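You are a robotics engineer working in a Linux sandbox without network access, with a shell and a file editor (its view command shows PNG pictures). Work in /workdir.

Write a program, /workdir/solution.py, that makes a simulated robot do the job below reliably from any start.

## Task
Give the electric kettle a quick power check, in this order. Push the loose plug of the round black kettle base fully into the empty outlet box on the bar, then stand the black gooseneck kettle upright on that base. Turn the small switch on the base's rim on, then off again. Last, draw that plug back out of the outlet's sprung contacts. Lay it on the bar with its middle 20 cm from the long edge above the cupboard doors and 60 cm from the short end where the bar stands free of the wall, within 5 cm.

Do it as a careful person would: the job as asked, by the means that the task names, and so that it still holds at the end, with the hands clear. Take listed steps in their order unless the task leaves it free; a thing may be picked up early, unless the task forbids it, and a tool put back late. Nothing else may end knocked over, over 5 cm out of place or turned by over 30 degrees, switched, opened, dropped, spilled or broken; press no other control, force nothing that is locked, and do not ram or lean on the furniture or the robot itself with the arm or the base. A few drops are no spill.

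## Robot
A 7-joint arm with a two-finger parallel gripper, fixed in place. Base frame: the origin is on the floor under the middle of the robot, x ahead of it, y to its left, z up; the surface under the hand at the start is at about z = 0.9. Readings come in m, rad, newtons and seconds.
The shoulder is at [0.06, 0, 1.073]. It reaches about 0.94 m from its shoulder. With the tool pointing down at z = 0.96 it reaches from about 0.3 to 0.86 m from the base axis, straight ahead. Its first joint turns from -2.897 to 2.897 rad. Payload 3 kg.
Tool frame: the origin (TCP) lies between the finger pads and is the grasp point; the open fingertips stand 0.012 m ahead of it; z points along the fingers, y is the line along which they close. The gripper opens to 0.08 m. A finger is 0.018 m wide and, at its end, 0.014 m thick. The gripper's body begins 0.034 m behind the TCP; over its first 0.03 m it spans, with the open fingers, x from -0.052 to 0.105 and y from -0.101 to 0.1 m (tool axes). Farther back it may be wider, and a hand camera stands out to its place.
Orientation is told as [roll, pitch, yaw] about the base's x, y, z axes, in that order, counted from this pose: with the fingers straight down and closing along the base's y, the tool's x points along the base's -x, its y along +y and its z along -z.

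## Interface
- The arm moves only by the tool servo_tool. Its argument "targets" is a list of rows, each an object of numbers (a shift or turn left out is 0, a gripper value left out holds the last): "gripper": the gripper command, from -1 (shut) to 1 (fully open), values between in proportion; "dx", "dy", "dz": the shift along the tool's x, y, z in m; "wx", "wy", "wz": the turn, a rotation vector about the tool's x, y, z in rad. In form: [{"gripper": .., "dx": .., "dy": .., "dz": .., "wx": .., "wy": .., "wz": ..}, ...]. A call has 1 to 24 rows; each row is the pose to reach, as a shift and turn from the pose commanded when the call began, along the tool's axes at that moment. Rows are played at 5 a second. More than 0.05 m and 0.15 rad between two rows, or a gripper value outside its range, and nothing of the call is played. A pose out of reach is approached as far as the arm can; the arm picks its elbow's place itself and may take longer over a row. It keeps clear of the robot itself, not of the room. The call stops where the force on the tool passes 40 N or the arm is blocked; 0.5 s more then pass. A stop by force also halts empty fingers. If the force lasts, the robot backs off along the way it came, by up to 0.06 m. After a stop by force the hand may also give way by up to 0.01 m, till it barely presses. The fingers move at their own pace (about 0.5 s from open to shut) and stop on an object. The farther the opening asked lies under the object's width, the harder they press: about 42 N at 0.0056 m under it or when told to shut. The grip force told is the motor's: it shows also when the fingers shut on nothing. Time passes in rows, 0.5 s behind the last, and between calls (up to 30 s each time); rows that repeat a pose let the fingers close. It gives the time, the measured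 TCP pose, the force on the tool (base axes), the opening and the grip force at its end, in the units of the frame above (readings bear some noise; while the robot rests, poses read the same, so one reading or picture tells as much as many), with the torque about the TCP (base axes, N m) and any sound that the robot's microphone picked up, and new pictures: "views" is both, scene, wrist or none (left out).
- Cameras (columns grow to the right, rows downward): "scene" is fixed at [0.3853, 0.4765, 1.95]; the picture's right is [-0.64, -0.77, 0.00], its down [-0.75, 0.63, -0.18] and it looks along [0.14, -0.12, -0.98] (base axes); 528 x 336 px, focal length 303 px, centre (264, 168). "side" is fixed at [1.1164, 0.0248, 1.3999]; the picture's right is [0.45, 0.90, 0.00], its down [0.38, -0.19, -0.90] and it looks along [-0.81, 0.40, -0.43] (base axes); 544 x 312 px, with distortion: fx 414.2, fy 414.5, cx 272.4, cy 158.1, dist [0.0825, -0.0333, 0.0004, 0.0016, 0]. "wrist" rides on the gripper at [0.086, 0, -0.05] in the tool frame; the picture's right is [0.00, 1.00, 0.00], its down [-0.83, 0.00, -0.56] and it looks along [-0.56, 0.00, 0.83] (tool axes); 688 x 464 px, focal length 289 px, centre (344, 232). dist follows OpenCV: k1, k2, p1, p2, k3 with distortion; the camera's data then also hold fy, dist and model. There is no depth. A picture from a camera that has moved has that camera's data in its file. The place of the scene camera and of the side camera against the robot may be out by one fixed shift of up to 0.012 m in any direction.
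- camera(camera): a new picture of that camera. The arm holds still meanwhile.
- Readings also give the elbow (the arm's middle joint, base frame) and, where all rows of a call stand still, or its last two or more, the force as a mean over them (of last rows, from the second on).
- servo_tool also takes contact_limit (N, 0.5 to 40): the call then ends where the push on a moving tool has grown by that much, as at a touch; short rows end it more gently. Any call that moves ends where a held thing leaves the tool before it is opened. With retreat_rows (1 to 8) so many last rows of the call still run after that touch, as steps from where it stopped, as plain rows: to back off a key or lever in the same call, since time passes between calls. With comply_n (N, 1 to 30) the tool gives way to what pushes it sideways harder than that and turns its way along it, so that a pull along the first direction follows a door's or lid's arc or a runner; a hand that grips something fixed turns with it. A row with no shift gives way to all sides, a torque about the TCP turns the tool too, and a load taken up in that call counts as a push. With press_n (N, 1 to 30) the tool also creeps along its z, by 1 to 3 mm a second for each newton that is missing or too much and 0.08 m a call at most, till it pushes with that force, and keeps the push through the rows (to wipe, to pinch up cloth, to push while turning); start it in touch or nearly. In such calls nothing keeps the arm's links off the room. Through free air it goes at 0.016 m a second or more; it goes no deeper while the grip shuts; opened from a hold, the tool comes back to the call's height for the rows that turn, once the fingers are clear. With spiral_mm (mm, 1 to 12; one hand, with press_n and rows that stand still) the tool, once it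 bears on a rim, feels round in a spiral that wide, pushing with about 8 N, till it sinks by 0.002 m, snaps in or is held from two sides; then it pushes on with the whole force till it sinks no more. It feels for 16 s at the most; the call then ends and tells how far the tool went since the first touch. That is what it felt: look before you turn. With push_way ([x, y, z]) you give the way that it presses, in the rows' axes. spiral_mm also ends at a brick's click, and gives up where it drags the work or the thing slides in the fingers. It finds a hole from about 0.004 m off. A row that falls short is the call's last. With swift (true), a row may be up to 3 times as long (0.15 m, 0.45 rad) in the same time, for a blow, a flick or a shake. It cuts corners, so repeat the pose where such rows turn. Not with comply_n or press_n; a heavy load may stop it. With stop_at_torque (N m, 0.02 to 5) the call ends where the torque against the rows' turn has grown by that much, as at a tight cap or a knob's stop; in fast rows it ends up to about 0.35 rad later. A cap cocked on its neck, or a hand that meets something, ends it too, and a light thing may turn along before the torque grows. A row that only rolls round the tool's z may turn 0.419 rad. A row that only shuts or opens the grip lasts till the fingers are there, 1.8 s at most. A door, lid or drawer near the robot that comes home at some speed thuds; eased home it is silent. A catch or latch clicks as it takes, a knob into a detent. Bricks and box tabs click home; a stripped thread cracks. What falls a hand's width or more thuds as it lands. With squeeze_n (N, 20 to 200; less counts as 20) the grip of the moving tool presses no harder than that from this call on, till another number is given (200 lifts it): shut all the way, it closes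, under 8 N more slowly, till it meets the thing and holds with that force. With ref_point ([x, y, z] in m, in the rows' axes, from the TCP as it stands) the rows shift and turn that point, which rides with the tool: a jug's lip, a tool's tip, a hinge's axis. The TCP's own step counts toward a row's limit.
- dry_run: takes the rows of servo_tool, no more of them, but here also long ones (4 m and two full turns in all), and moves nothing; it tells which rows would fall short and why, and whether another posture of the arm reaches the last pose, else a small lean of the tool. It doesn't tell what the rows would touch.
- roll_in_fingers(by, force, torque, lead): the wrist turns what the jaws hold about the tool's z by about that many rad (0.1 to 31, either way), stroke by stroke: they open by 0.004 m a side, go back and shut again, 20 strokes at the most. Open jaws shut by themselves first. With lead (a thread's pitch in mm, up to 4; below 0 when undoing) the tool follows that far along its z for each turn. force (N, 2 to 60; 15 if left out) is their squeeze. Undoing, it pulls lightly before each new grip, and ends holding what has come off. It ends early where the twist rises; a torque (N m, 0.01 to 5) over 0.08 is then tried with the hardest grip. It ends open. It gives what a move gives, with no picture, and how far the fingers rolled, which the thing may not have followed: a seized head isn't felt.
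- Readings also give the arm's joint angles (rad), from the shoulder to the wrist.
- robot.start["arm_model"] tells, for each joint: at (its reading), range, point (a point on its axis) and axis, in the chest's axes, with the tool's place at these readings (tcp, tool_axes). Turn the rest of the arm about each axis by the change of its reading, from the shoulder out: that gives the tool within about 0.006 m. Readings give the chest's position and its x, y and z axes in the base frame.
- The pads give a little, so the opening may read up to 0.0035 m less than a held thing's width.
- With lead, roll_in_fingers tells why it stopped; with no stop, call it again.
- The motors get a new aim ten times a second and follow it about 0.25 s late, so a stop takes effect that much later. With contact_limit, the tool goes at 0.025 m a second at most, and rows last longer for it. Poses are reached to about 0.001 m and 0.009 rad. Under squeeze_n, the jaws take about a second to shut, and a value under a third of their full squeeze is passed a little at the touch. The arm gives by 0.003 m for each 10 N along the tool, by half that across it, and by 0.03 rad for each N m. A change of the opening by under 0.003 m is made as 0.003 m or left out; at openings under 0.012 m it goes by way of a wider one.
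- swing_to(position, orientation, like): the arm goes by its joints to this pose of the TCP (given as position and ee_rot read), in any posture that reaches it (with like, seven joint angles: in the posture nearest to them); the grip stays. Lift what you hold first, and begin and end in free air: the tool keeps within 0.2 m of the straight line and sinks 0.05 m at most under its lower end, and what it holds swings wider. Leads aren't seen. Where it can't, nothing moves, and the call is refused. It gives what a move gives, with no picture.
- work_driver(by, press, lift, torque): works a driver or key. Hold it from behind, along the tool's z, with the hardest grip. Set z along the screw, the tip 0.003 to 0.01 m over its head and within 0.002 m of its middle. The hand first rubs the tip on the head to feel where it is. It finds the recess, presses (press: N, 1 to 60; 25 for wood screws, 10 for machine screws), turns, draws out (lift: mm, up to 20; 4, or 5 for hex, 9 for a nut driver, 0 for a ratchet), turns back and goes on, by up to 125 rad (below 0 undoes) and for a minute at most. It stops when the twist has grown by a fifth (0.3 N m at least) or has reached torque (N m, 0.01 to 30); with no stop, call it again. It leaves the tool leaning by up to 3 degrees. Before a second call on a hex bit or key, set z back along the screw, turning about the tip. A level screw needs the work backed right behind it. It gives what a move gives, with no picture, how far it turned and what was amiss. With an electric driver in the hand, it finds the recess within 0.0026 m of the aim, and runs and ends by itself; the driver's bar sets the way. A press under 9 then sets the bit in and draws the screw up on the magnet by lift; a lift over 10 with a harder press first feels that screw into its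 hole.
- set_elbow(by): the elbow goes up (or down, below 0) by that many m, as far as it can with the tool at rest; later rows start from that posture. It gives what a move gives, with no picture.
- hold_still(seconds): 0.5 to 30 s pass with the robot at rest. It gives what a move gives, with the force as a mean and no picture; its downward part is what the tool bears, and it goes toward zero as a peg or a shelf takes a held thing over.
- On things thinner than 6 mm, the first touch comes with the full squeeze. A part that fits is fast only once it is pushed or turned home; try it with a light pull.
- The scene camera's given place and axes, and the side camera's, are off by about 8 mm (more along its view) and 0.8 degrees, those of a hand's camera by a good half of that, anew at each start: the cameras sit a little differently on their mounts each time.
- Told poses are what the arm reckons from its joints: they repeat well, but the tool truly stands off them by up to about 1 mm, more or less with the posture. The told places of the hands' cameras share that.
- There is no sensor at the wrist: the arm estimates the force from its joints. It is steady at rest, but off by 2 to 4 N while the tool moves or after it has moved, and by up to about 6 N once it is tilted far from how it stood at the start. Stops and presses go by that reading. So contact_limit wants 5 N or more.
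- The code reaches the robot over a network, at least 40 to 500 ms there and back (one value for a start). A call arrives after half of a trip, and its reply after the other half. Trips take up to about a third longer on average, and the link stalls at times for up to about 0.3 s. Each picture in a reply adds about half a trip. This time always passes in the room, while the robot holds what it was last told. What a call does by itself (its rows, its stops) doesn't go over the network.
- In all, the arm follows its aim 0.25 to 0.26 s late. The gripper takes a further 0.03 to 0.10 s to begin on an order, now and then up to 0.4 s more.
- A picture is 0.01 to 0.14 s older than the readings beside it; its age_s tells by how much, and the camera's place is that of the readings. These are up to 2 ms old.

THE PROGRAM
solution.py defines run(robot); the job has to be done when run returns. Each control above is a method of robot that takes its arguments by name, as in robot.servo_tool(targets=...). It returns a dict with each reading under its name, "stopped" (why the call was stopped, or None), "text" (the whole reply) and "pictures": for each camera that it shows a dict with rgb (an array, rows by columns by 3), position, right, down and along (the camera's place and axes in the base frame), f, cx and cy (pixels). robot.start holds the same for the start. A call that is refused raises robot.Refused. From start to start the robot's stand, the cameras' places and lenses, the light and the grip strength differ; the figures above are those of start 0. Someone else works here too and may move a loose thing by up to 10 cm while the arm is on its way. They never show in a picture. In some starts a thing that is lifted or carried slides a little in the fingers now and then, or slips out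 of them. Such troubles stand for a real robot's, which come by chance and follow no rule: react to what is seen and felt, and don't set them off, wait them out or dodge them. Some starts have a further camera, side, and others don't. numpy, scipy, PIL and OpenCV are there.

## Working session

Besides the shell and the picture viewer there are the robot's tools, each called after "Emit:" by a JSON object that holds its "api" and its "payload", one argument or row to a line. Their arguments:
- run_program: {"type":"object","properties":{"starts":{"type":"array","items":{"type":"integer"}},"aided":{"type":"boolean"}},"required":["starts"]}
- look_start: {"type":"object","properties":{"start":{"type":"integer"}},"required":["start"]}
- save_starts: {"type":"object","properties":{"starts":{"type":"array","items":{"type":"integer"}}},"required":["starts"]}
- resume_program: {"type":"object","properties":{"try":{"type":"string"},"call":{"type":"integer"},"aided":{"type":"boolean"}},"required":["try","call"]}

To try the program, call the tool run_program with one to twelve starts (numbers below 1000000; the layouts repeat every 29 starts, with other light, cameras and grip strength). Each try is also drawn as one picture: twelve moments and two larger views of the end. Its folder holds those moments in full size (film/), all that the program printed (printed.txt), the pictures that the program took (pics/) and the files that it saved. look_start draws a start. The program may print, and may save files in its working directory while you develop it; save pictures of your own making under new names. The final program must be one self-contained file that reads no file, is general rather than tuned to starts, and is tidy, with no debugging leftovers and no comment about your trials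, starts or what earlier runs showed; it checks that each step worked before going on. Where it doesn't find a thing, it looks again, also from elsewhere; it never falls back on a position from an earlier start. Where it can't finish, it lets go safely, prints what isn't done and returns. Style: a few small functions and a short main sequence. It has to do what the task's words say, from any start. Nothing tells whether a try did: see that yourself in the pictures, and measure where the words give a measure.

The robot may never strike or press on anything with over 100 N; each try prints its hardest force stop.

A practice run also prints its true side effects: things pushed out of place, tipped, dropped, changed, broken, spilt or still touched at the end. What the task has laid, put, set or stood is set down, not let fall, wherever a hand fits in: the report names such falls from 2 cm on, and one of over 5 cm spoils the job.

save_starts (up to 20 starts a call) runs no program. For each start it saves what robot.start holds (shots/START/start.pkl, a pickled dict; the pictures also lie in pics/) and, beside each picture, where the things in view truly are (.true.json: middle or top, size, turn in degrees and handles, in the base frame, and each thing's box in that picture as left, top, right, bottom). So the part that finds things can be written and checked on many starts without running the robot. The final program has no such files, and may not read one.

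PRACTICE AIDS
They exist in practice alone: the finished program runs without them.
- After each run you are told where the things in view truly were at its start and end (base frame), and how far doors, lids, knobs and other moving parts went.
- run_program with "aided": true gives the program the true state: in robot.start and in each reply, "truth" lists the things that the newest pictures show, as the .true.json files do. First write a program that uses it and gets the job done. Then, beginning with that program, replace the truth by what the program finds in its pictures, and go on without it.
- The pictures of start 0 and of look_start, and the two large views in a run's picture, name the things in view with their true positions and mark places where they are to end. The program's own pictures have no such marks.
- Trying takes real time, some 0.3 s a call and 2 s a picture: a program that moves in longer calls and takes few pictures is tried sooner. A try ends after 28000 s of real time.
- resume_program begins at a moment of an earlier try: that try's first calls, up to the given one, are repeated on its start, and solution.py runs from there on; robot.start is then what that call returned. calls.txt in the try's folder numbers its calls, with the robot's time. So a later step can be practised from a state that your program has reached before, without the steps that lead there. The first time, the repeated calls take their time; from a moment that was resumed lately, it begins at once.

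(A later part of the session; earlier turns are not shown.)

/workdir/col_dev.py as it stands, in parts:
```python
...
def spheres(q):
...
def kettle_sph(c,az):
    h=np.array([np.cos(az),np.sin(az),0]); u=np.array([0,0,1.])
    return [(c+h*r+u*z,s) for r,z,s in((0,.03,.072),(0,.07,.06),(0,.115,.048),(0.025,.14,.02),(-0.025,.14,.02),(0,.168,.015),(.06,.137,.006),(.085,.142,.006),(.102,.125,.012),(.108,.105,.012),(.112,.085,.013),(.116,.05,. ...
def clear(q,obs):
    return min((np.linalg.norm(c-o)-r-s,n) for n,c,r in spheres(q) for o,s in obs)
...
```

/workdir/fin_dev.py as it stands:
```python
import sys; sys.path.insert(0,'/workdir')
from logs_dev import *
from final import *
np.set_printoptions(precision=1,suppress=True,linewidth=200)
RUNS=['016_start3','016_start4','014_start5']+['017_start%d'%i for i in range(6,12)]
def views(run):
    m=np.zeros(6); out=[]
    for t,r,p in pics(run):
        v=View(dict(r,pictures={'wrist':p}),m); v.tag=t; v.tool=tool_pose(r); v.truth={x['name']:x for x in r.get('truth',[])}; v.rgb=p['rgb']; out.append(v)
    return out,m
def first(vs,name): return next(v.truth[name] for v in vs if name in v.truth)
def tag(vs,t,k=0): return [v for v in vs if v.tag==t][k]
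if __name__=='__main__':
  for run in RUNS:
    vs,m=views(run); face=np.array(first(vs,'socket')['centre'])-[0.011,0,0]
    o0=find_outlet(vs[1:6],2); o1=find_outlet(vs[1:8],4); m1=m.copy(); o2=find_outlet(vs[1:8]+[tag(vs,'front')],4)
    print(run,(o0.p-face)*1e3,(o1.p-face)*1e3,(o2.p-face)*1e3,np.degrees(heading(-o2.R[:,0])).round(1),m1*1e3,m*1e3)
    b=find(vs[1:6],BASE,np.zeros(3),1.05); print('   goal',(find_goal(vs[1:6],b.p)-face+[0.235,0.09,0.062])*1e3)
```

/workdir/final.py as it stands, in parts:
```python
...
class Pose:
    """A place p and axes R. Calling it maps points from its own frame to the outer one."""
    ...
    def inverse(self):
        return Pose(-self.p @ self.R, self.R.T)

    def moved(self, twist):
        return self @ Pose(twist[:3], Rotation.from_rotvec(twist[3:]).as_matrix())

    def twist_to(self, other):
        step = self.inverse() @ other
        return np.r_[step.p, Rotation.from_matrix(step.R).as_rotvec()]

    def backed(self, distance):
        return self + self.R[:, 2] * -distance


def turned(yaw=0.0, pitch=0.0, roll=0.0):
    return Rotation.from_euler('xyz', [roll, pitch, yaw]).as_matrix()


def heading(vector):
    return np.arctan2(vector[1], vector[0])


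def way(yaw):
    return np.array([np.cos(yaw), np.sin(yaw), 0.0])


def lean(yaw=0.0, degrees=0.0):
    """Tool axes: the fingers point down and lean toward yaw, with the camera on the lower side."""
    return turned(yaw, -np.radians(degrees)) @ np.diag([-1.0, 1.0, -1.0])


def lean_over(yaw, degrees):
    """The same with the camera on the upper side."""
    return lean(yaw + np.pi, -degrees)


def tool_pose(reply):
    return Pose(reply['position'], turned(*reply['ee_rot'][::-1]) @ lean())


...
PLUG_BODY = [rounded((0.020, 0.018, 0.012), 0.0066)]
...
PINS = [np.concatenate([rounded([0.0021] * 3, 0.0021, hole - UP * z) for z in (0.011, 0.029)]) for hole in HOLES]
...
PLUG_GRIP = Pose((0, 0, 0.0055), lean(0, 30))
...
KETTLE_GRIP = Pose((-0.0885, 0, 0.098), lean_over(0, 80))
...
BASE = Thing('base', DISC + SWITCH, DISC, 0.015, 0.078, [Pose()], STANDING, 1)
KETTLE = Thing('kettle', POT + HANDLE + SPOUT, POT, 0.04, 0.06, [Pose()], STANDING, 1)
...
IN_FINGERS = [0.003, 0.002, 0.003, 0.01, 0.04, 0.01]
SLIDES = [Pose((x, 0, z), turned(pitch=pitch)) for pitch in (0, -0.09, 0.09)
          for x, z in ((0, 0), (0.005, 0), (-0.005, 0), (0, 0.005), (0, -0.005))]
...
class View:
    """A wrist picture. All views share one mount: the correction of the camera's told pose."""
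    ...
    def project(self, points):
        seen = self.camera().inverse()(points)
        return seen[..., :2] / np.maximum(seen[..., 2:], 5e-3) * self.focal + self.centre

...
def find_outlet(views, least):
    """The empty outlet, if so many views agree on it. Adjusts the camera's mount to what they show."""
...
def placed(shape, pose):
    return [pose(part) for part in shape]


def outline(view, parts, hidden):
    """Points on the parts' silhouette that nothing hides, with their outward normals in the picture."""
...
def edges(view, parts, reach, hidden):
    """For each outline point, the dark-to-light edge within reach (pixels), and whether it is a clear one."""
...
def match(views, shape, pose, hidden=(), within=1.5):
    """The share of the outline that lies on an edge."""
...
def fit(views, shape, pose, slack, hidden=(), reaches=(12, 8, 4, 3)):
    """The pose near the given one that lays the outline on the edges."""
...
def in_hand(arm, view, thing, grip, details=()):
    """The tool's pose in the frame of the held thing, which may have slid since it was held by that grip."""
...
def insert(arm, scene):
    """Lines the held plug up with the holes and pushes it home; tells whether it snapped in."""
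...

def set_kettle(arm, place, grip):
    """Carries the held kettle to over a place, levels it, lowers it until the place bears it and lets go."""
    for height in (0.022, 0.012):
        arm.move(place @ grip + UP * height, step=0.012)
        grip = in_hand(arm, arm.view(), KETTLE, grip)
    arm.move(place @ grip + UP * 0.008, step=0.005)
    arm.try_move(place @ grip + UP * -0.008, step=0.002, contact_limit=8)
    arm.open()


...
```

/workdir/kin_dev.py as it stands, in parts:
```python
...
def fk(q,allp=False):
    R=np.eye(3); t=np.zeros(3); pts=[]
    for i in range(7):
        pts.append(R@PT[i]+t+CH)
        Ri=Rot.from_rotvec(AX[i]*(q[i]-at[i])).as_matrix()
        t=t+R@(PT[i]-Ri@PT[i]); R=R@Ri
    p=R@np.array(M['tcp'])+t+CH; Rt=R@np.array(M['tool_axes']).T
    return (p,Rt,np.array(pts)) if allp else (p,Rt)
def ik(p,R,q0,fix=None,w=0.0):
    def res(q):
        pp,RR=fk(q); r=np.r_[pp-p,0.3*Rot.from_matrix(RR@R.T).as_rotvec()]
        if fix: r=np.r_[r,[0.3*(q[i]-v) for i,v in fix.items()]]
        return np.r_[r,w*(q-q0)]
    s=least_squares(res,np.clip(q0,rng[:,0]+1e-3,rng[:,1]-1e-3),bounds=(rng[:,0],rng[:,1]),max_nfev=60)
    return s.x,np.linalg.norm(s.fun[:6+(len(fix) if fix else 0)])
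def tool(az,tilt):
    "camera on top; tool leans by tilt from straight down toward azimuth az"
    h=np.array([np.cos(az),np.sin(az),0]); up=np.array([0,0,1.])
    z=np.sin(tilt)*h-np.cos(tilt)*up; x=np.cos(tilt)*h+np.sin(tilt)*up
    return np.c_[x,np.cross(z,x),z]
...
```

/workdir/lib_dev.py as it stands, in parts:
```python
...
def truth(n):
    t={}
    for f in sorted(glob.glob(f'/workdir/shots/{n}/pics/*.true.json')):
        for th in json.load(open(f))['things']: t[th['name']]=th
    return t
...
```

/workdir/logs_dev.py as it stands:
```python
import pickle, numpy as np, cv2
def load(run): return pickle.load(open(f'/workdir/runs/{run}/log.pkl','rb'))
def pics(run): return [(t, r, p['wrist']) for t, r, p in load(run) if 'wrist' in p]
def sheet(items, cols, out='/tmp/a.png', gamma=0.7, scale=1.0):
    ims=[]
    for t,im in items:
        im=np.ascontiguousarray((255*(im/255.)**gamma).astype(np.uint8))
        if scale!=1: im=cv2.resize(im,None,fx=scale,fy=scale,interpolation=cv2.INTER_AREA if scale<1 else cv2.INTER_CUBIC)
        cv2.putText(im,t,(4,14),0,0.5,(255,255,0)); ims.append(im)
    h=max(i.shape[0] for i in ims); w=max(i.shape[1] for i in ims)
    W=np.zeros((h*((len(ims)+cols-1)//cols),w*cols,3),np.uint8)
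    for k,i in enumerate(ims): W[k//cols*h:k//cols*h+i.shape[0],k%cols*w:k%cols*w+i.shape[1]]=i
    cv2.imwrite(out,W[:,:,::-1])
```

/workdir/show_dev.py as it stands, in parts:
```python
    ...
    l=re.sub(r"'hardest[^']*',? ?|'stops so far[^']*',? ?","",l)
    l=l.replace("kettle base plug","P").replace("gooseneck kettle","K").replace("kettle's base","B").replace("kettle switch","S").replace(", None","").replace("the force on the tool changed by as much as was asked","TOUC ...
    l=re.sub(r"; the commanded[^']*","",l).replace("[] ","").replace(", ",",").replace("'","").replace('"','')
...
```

```bash
cd /workdir; cat > sim_dev.py <<'EOF'
from col_dev import *
import final as F
np.set_printoptions(precision=2,suppress=True,linewidth=200)
def jac(q):
    p,R=fk(q); J=np.zeros((6,7))
    for i in range(7):
        d=np.zeros(7); d[i]=1e-5; p2,R2=fk(q+d); J[:,i]=np.r_[p2-p,Rot.from_matrix(R2@R.T).as_rotvec()]/1e-5
    return p,R,J
def servo(q,target,n=30):
    q=np.array(q,float); p,R=fk(q); s=F.Pose(p,R); t=s.twist_to(target)
    for k in list(range(1,n+1))+[n]*3:
        g=s.moved(t*k/n); p,R,J=jac(q); e=np.r_[g.p-p,Rot.from_matrix(g.R@R.T).as_rotvec()]
        q=q+J.T@np.linalg.solve(J@J.T+1e-5*np.eye(6),e)
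    return q
def low(q): return min((c[2]-r-0.9,n) for n,c,r in spheres(q) if n in('l5','l6','el'))
if __name__=='__main__':
    for q,p,real in (([0.504,0.475,-0.033,1.653,0.016,1.011,-2.044],[0.705,0.34,0.967],[1.244,0.726,-0.937,1.768,-1.677,0.045,-0.759]),
                 ([0.87,0.48,-0.34,1.68,0.18,1.01,-1.89],[0.645,0.391,0.962],[1.64,0.94,-1.26,1.97,-1.0,-0.11,-1.14]),
                 ([1.05,0.64,-0.73,1.57,0.47,1.11,-2.15],[0.696,0.3415,0.967],[1.49,0.94,-1.07,2.04,0.08,-0.24,-2.23])):
        r=servo(q,F.Pose(p,F.lean_over(0,60))); print(r,np.array(real),low(r),low(np.array(real)))
    for dx,dy in((0,0),(.05,0),(0,.05)):
      o=np.array([dx,dy,0])
      for q3 in(-.3,0,.3,.6,.9):
        R=F.lean(np.pi/2,0); p=o+[0.6,0.23,1.16]; az=np.arctan2(p[1],p[0])
        q,e=ik(p,R,np.array([az-q3,0.2,q3,1.8,0,1.4,-1.1]),{2:q3})
        out=[]
        for t in (F.Pose(o+[.6,.24,1.005],F.lean(np.pi/2,30)),F.Pose(o+[.6,.28,.9365],F.lean(np.pi/2,30)),F.Pose(o+[.6,.28,.96],F.lean(np.pi/2,30)),F.Pose(o+[.623,.31,.976],F.lean(.75*np.pi,0)),F.Pose(o+[.646,.34,.962],F.lean_over(0,60)),F.Pose(o+[.70,.34,.962],F.lean_over(0,60))):
            q=servo(q,t,15); out.append(q)
        print(dx,dy,q3,'grasp',out[1],'mid',out[3],'front',out[4],'%.3f'%low(out[4])[0])
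EOF
python3 sim_dev.py
cat > /tmp/t7.py <<'EOF'
import sys; sys.path.insert(0,'/workdir')
from fin_dev import *
vs,m=views('018_start13'); find_outlet(vs[:8]+[v for v in vs if 'insert' in v.tag][:1],4)
v=[v for v in vs if 'insert' in v.tag][1]
slack=IN_FINGERS; p0=fit([v],PLUG_BODY,v.tool@PLUG_GRIP.inverse(),slack); p1=fit([v],PLUG_BODY+PINS,p0,slack,reaches=(6,4,3))
items=[]
for p in(p0,p1):
    z=5; a=np.array([250,190]); im=cv2.resize(v.rgb[190:390,250:430],None,fx=z,fy=z,interpolation=cv2.INTER_CUBIC)
    pts,n,f,c=edges(v,placed(PLUG_BODY+PINS,p),4,())
    for P,col in((v.project(pts),(255,0,0)),(f[c],(0,255,0))):
        for q in P: cv2.circle(im,tuple(((q-a+.5)*z).astype(int)),2,col,-1)
    items.append(('',im)); print(PLUG_GRIP.twist_to(p.inverse()@v.tool)*1e3)
sheet(items,2,gamma=1)
EOF
python3 /tmp/t7.py
```

```text
[ 1.2   0.68 -0.86  1.78 -1.71  0.1  -0.77] [ 1.24  0.73 -0.94  1.77 -1.68  0.04 -0.76] (np.float64(0.08352467927839569), 'l6') (np.float64(0.08430449354381486), 'l6')
[ 1.64  0.94 -1.25  1.97 -1.   -0.1  -1.14] [ 1.64  0.94 -1.26  1.97 -1.   -0.11 -1.14] (np.float64(0.07852473610014887), 'l6') (np.float64(0.0824490501504973), 'l5')
[ 1.49  0.94 -1.07  2.04  0.1  -0.22 -2.25] [ 1.49  0.94 -1.07  2.04  0.08 -0.24 -2.23] (np.float64(0.014392676827027162), 'l5') (np.float64(0.012407568271193492), 'l5')
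0 0 -0.3 grasp [ 0.62  0.31 -0.23  2.09  0.88  0.74 -1.83] mid [ 0.77  0.39 -0.29  1.81  0.14  0.96 -1.94] front [ 1.55  0.81 -1.2   1.9  -1.87 -0.04 -0.4 ] 0.079
0 0 0 grasp [ 0.35  0.3   0.05  2.1   0.78  0.69 -1.78] mid [ 0.52  0.38 -0.02  1.81  0.01  0.96 -1.86] front [ 1.02  0.42 -0.51  1.99 -1.9   0.37 -0.75] 0.079
0 0 0.3 grasp [ 0.08  0.31  0.34  2.11  0.67  0.64 -1.71] mid [ 0.28  0.39  0.25  1.81 -0.11  0.96 -1.78] front [ 0.69  0.37 -0.14  2.01 -1.94  0.48 -0.81] 0.079
0 0 0.6 grasp [-0.19  0.35  0.62  2.12  0.53  0.59 -1.62] mid [ 0.07  0.42  0.49  1.8  -0.23  0.98 -1.71] front [ 0.43  0.37  0.14  2.02 -1.97  0.56 -0.85] 0.079
0 0 0.9 grasp [-0.42  0.43  0.85  2.14  0.33  0.54 -1.49] mid [-0.11  0.47  0.69  1.8  -0.35  1.   -1.63] front [ 0.24  0.39  0.35  2.03 -1.99  0.62 -0.89] 0.079
0.05 0 -0.3 grasp [ 0.51  0.42 -0.16  1.91  0.82  0.8  -1.79] mid [ 0.67  0.52 -0.24  1.59  0.14  1.04 -1.97] front [ 1.49  1.03 -1.28  1.91 -0.99 -0.24 -1.15] 0.079
0.05 0 0 grasp [ 0.26  0.42  0.11  1.92  0.69  0.74 -1.72] mid [ 0.45  0.51  0.02  1.6  -0.01  1.03 -1.88] front [ 1.07  0.59 -0.67  1.81 -1.8   0.22 -0.77] 0.079
0.05 0 0.3 grasp [ 0.    0.44  0.39  1.94  0.54  0.68 -1.63] mid [ 0.24  0.53  0.28  1.59 -0.16  1.04 -1.8 ] front [ 0.69  0.49 -0.21  1.84 -1.89  0.4  -0.87] 0.079
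0.05 0 0.6 grasp [-0.25  0.5   0.66  1.95  0.33  0.63 -1.5 ] mid [ 0.04  0.57  0.52  1.59 -0.31  1.07 -1.71] front [ 0.41  0.48  0.11  1.86 -1.94  0.5  -0.93] 0.079
0.05 0 0.9 grasp [-0.47  0.62  0.91  1.96  0.04  0.6  -1.31] mid [-0.13  0.65  0.76  1.58 -0.48  1.11 -1.61] front [ 0.17  0.5   0.39  1.87 -1.99  0.6  -0.98] 0.079
0 0.05 -0.3 grasp [ 0.66  0.36 -0.19  2.02  0.87  0.71 -1.75] mid [ 0.8   0.47 -0.27  1.69  0.14  1.01 -1.87] front [ 1.58  0.84 -1.17  1.92 -1.32 -0.01 -0.91] 0.079
0 0.05 0 grasp [ 0.4   0.35  0.09  2.03  0.76  0.65 -1.68] mid [ 0.58  0.45 -0.01  1.69  0.01  1.   -1.79] front [ 1.12  0.5  -0.56  1.9  -1.71  0.37 -0.86] 0.079
0 0.05 0.3 grasp [ 0.14  0.37  0.37  2.05  0.62  0.6  -1.6 ] mid [ 0.36  0.46  0.25  1.69 -0.13  1.01 -1.71] front [ 0.79  0.44 -0.17  1.91 -1.8   0.51 -0.89] 0.079
0 0.05 0.6 grasp [-0.12  0.42  0.64  2.06  0.45  0.54 -1.49] mid [ 0.16  0.5   0.48  1.68 -0.27  1.02 -1.63] front [ 0.54  0.44  0.11  1.92 -1.85  0.6  -0.93] 0.079
0 0.05 0.9 grasp [-0.35  0.51  0.87  2.08  0.2   0.5  -1.32] mid [-0.02  0.56  0.7   1.67 -0.4   1.05 -1.55] front [ 0.33  0.46  0.34  1.93 -1.9   0.67 -0.95] 0.079
[ 1.1 -0.4 -0.6  5.6 -4.2 -0.6]
[ 1.2 -0.2 -0.7  4.2 -6.  -2.2]
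```

View /tmp/a.png

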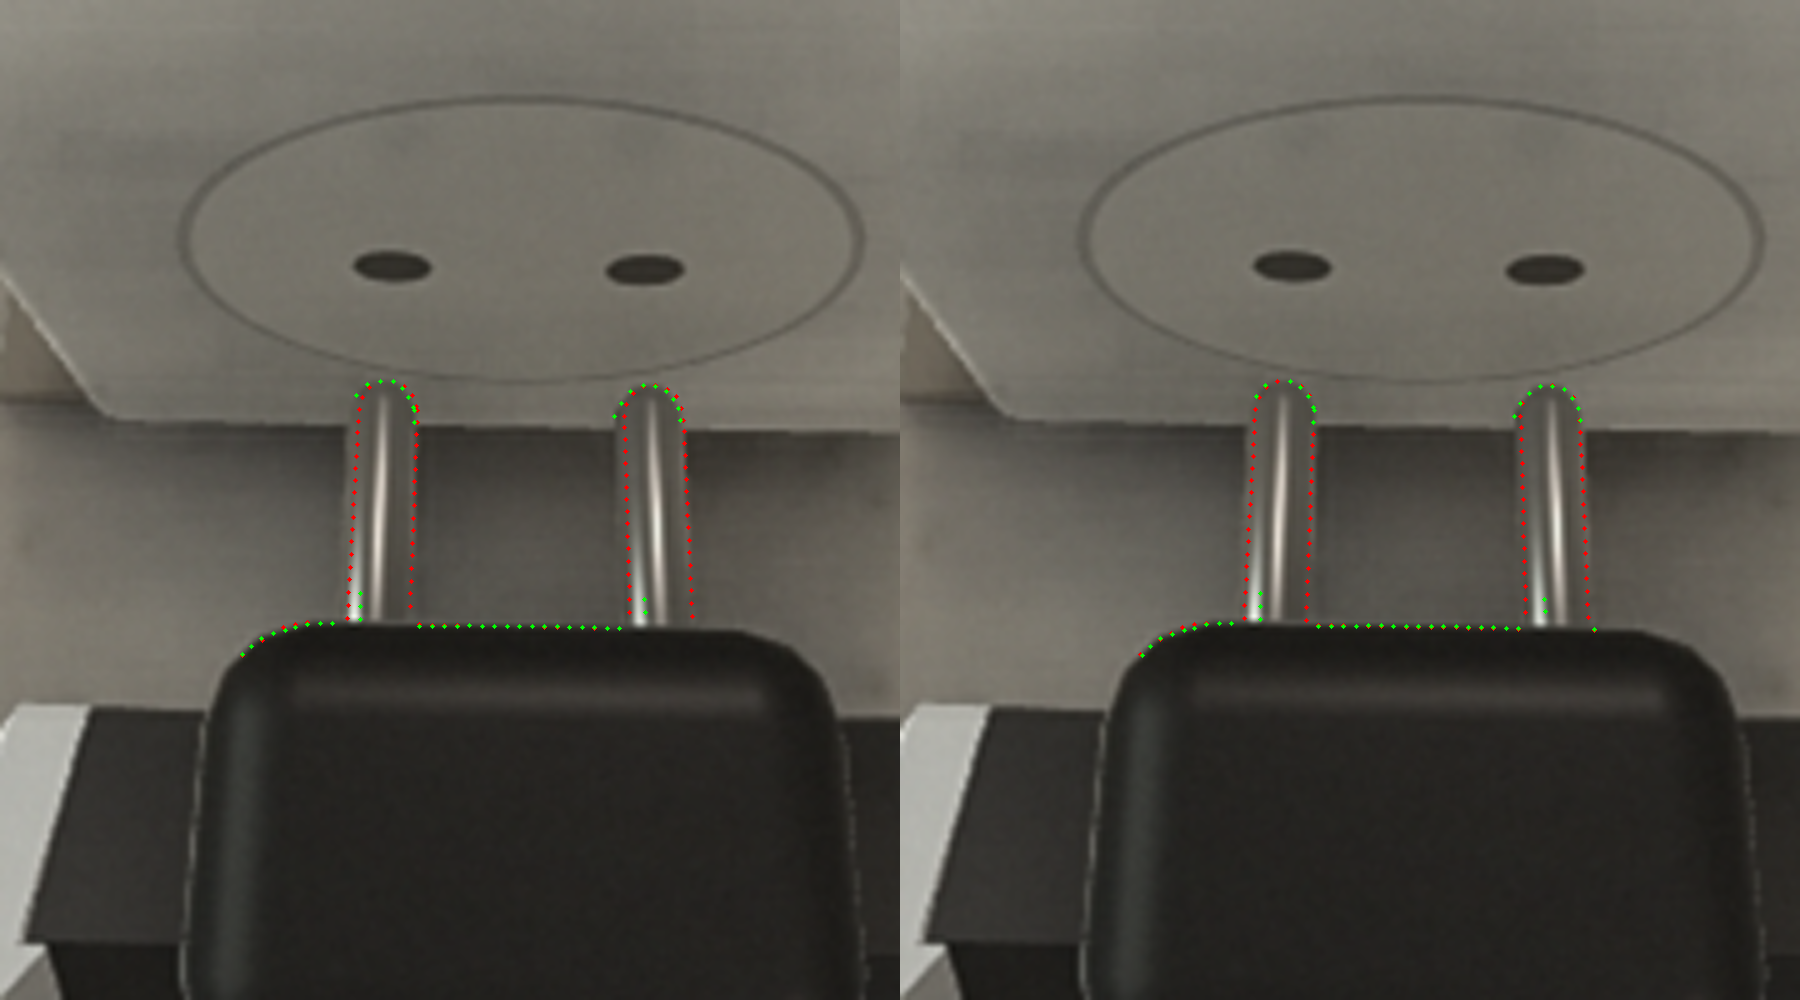

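```bash
cd /workdir; cat > /tmp/t7.py <<'EOF'
import sys; sys.path.insert(0,'/workdir')
from fin_dev import *
PL='kettle base plug'
D=[]
for run in RUNS+['018_start13']:
    vs,m=views(run)
    ins=[i for i,v in enumerate(vs) if 'insert' in v.tag or v.tag in('front','near')]
    o=find_outlet([v for v in vs[:9] if v.tag!='start']+[vs[ins[0]]],4)
    t,r,p=pics(run)[ins[1]]; v=View(dict(r,pictures={'wrist':p}),m); v.tool=tool_pose(r); v.truth=vs[ins[1]].truth
    face=np.array(first(vs,'socket')['centre'])-[0.011,0,0]
    true=Pose(v.truth[PL]['centre'],turned(np.pi,np.pi/2+0.01))@Pose((0,0,0.010))
    D.append((v,o.p-face,true))
shape=PLUG_BODY+PINS
def ih(v,grip,slack,SL):
    poses=[fit([v],PLUG_BODY,v.tool@s@grip.inverse(),slack) for s in SL]
    sc=np.array([match([v],PLUG_BODY,p) for p in poses])
    p=poses[np.argmax(sc>sc.max()-0.04)]
    p=fit([v],shape,p,slack,reaches=(6,4,3))
    return p,match([v],PLUG_BODY,p)
for slack in(IN_FINGERS,[.003,.0003,.003,.003,.04,.003],[.003,.0001,.003,.001,.04,.001]):
  rng=np.random.default_rng(0)
  for amp in(0,0.3,1):
    E=[]
    for v,bias,true in D*(1+(amp>0)):
        g=PLUG_GRIP.moved(rng.uniform(-1,1,6)*[.004,0,.004,0,.1,0]*amp)
        p,q=ih(v,g,slack,SLIDES)
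        E.append(np.r_[(p([0,0,-.031])-true([0,0,-.031])-bias)*1e3,np.degrees(true.twist_to(p)[4]),q*10])
    E=np.array(E); print(slack[1],amp,'mean',E.mean(0),'sd',E.std(0),'y',np.sort(np.abs(E[:,1]))[-3:],'z',np.sort(np.abs(E[:,2]))[-3:])
EOF
python3 /tmp/t7.py
```

```text
0.002 0 mean [ 0.8 -0.5  0.3  0.5  9.9] sd [0.6 0.9 0.6 0.4 0.4] y [0.5 0.8 2.9] z [0.7 0.8 1.5]
0.002 0.3 mean [ 0.8 -0.5  0.2  0.4  9.9] sd [0.6 0.9 0.6 0.3 0.4] y [0.8 2.9 2.9] z [0.8 1.5 1.5]
0.002 1 mean [ 0.8 -0.6  0.3  0.5  9.8] sd [0.6 1.  0.6 0.4 0.5] y [2.6 2.9 2.9] z [1.  1.5 1.5]
0.0003 0 mean [ 0.8 -0.2  0.2  0.4 10. ] sd [0.6 0.3 0.7 0.2 0. ] y [0.4 0.5 0.9] z [0.7 0.8 1.5]
0.0003 0.3 mean [ 0.8 -0.2  0.2  0.4 10. ] sd [0.6 0.3 0.7 0.2 0. ] y [0.5 0.8 0.9] z [0.8 1.5 1.5]
0.0003 1 mean [ 0.6 -0.3 -0.1 -0.2  9.9] sd [0.8 0.5 0.9 1.8 0.4] y [0.8 0.8 1.9] z [1.5 1.5 2.3]
0.0001 0 mean [ 0.8 -0.1  0.2  0.3 10. ] sd [0.6 0.4 0.7 0.3 0.1] y [0.5 0.6 0.9] z [0.7 0.8 1.4]
0.0001 0.3 mean [ 0.8 -0.1  0.2  0.3 10. ] sd [0.6 0.4 0.7 0.3 0.1] y [0.6 0.9 0.9] z [0.8 1.4 1.4]
0.0001 1 mean [ 0.6 -0.1 -0.1 -0.2 10. ] sd [0.8 0.4 0.9 1.7 0.1] y [0.6 0.9 0.9] z [1.4 1.7 2. ]
```

```bash
cd /workdir; cat > /tmp/t8.py <<'EOF'
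import sys; sys.path.insert(0,'/workdir')
from sim_dev import *
for dx,dy in((0,0),(.05,0),(0,.05)):
  b=F.Pose([0.435+dx,0.425+dy,0.9],F.turned(np.pi))
  obs=kettle_sph(b.p+[0,0,.018],F.heading(b.p)+0.62+np.pi)
  for q3 in(-.6,-.3,0,.3):
    s=F.Pose((b@F.SWITCH_TOUCH).backed(0.09).p*[1,1,0]+[0,0,1.2],F.lean(0,10)); az=F.heading(s.p)
    q,e=ik(s.p,s.R,np.array([az-q3,0,q3,1.8,0,1.4,1]),{2:q3}); out=[]
    for t in((b@F.SWITCH_TOUCH).backed(0.09),b@F.SWITCH_TOUCH,b@F.SWITCH_GRIP): q=servo(q,t,15); out.append(q)
    print(dx,dy,q3,q,clear(q,obs),low(q))
print(rng)
EOF
python3 /tmp/t8.py
```

```text
0 0 -0.6 [ 1.74  0.05 -0.64  2.49 -0.98  0.57  1.93] (np.float64(0.037446873288067034), 'box') (np.float64(0.0892245629436923), 'l6')
0 0 -0.3 [ 1.36  0.04 -0.27  2.48 -1.    0.58  1.94] (np.float64(0.03744687328806709), 'box') (np.float64(0.0892245629436923), 'l6')
0 0 0 [ 1.    0.04  0.1   2.48 -1.01  0.59  1.95] (np.float64(0.0374468732880672), 'box') (np.float64(0.0892245629436923), 'l6')
0 0 0.3 [ 0.59  0.05  0.51  2.48 -1.03  0.61  1.96] (np.float64(0.03744687328806712), 'box') (np.float64(0.08922456294369208), 'l6')
0.05 0 -0.6 [ 1.62  0.12 -0.63  2.42 -0.95  0.49  1.83] (np.float64(0.037446873288067284), 'box') (np.float64(0.08922456294369274), 'l6')
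0.05 0 -0.3 [ 1.27  0.1  -0.28  2.42 -1.    0.53  1.86] (np.float64(0.03744687328806717), 'box') (np.float64(0.08922456294369274), 'l6')
0.05 0 0 [ 0.93  0.1   0.07  2.41 -1.04  0.55  1.88] (np.float64(0.037446873288067395), 'box') (np.float64(0.0892245629436923), 'l6')
0.05 0 0.3 [ 0.56  0.11  0.44  2.41 -1.08  0.58  1.9 ] (np.float64(0.03744687328806762), 'box') (np.float64(0.08922456294369252), 'l6')
0 0.05 -0.6 [ 1.76  0.18 -0.62  2.35 -0.82  0.57  1.85] (np.float64(0.03744687328806737), 'box') (np.float64(0.0892245629436923), 'l6')
0 0.05 -0.3 [ 1.45  0.15 -0.3   2.34 -0.89  0.61  1.89] (np.float64(0.03744687328806734), 'box') (np.float64(0.0892245629436923), 'l6')
0 0.05 0 [ 1.13  0.15  0.02  2.33 -0.95  0.64  1.93] (np.float64(0.03744687328806745), 'box') (np.float64(0.0892245629436923), 'l6')
0 0.05 0.3 [ 0.8   0.16  0.36  2.32 -1.    0.68  1.96] (np.float64(0.037446873288067145), 'box') (np.float64(0.08922456294369252), 'l6')
[[-2.86  2.86]
 [-1.73  1.73]
 [-2.86  2.86]
 [ 0.1   3.04]
 [-2.86  2.86]
 [-0.58  3.12]
 [-3.65  2.08]]
```

```bash
cd /workdir; cat > /tmp/t9.py <<'EOF'
import sys; sys.path.insert(0,'/workdir')
from fin_dev import *
BA="kettle's base"; items=[]
for run in RUNS+['018_start13']:
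    vs,m=views(run); find_outlet(vs[:9],4)
    vv=[v for v in vs if v.tag=='kover' or 'set_kettle' in v.tag]
    if not vv: continue
    v=vv[0]; t=v.truth[BA]; b=Pose([*t['top'][:2],0.9],turned(np.radians(t['yaw']+90)))
    k=v.tool@in_hand(SimpleNamespace(pose=v.tool),v,KETTLE,KETTLE_GRIP).inverse(); hid=placed(KETTLE.shape,k)
    def q(b): 
        p=fit([v],BASE.shape,b,[.002,.002,.0005,0,0,.02],hid,reaches=(6,4,3)); return match([v],BASE.shape,p,hid,3)
    print(run,len(outline(v,placed(BASE.shape,b),hid)[0]),'%.2f'%q(b),np.array([q(b+way(a)*d) for d in(.015,.04,.08) for a in(0,1.57,3.14,4.71)]).round(2).tolist())
    im=v.rgb.copy(); pts,n,f,c=edges(v,placed(BASE.shape,b),4,hid)
    for P,col in((v.project(pts),(255,0,0)),(f[c],(0,255,0))):
        for x in P: cv2.circle(im,tuple(x.round().astype(int)),1,col,-1)
    items.append((run,im[200:,100:600]))
sheet(items,3)
EOF
python3 /tmp/t9.py
```

```text
016_start3 111 0.97 [0.25, 0.43, 0.31, 0.39, 0.2, 0.06, 0.19, 0.19, 0.01, 0.0, 0.19, 0.03]
016_start4 110 0.91 [0.36, 0.37, 0.32, 0.27, 0.16, 0.05, 0.1, 0.18, 0.01, 0.0, 0.1, 0.06]
014_start5 58 0.98 [0.54, 0.17, 0.41, 0.23, 0.43, 0.03, 0.19, 0.03, 0.07, 0.06, 0.0, 0.0]
017_start6 119 0.97 [0.39, 0.31, 0.33, 0.3, 0.24, 0.2, 0.17, 0.24, 0.0, 0.04, 0.31, 0.08]
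017_start7 120 0.92 [0.33, 0.31, 0.25, 0.18, 0.36, 0.16, 0.17, 0.23, 0.02, 0.02, 0.33, 0.18]
017_start8 113 0.96 [0.56, 0.22, 0.24, 0.25, 0.27, 0.1, 0.06, 0.21, 0.03, 0.02, 0.15, 0.04]
017_start9 121 0.97 [0.37, 0.21, 0.25, 0.19, 0.21, 0.14, 0.21, 0.2, 0.01, 0.02, 0.13, 0.03]
017_start10 120 0.98 [0.46, 0.21, 0.24, 0.22, 0.26, 0.13, 0.07, 0.18, 0.02, 0.03, 0.14, 0.08]
017_start11 117 0.97 [0.37, 0.22, 0.26, 0.22, 0.25, 0.11, 0.1, 0.2, 0.01, 0.02, 0.08, 0.09]
018_start13 108 0.94 [0.39, 0.23, 0.28, 0.18, 0.23, 0.06, 0.12, 0.19, 0.01, 0.0, 0.14, 0.03]
```

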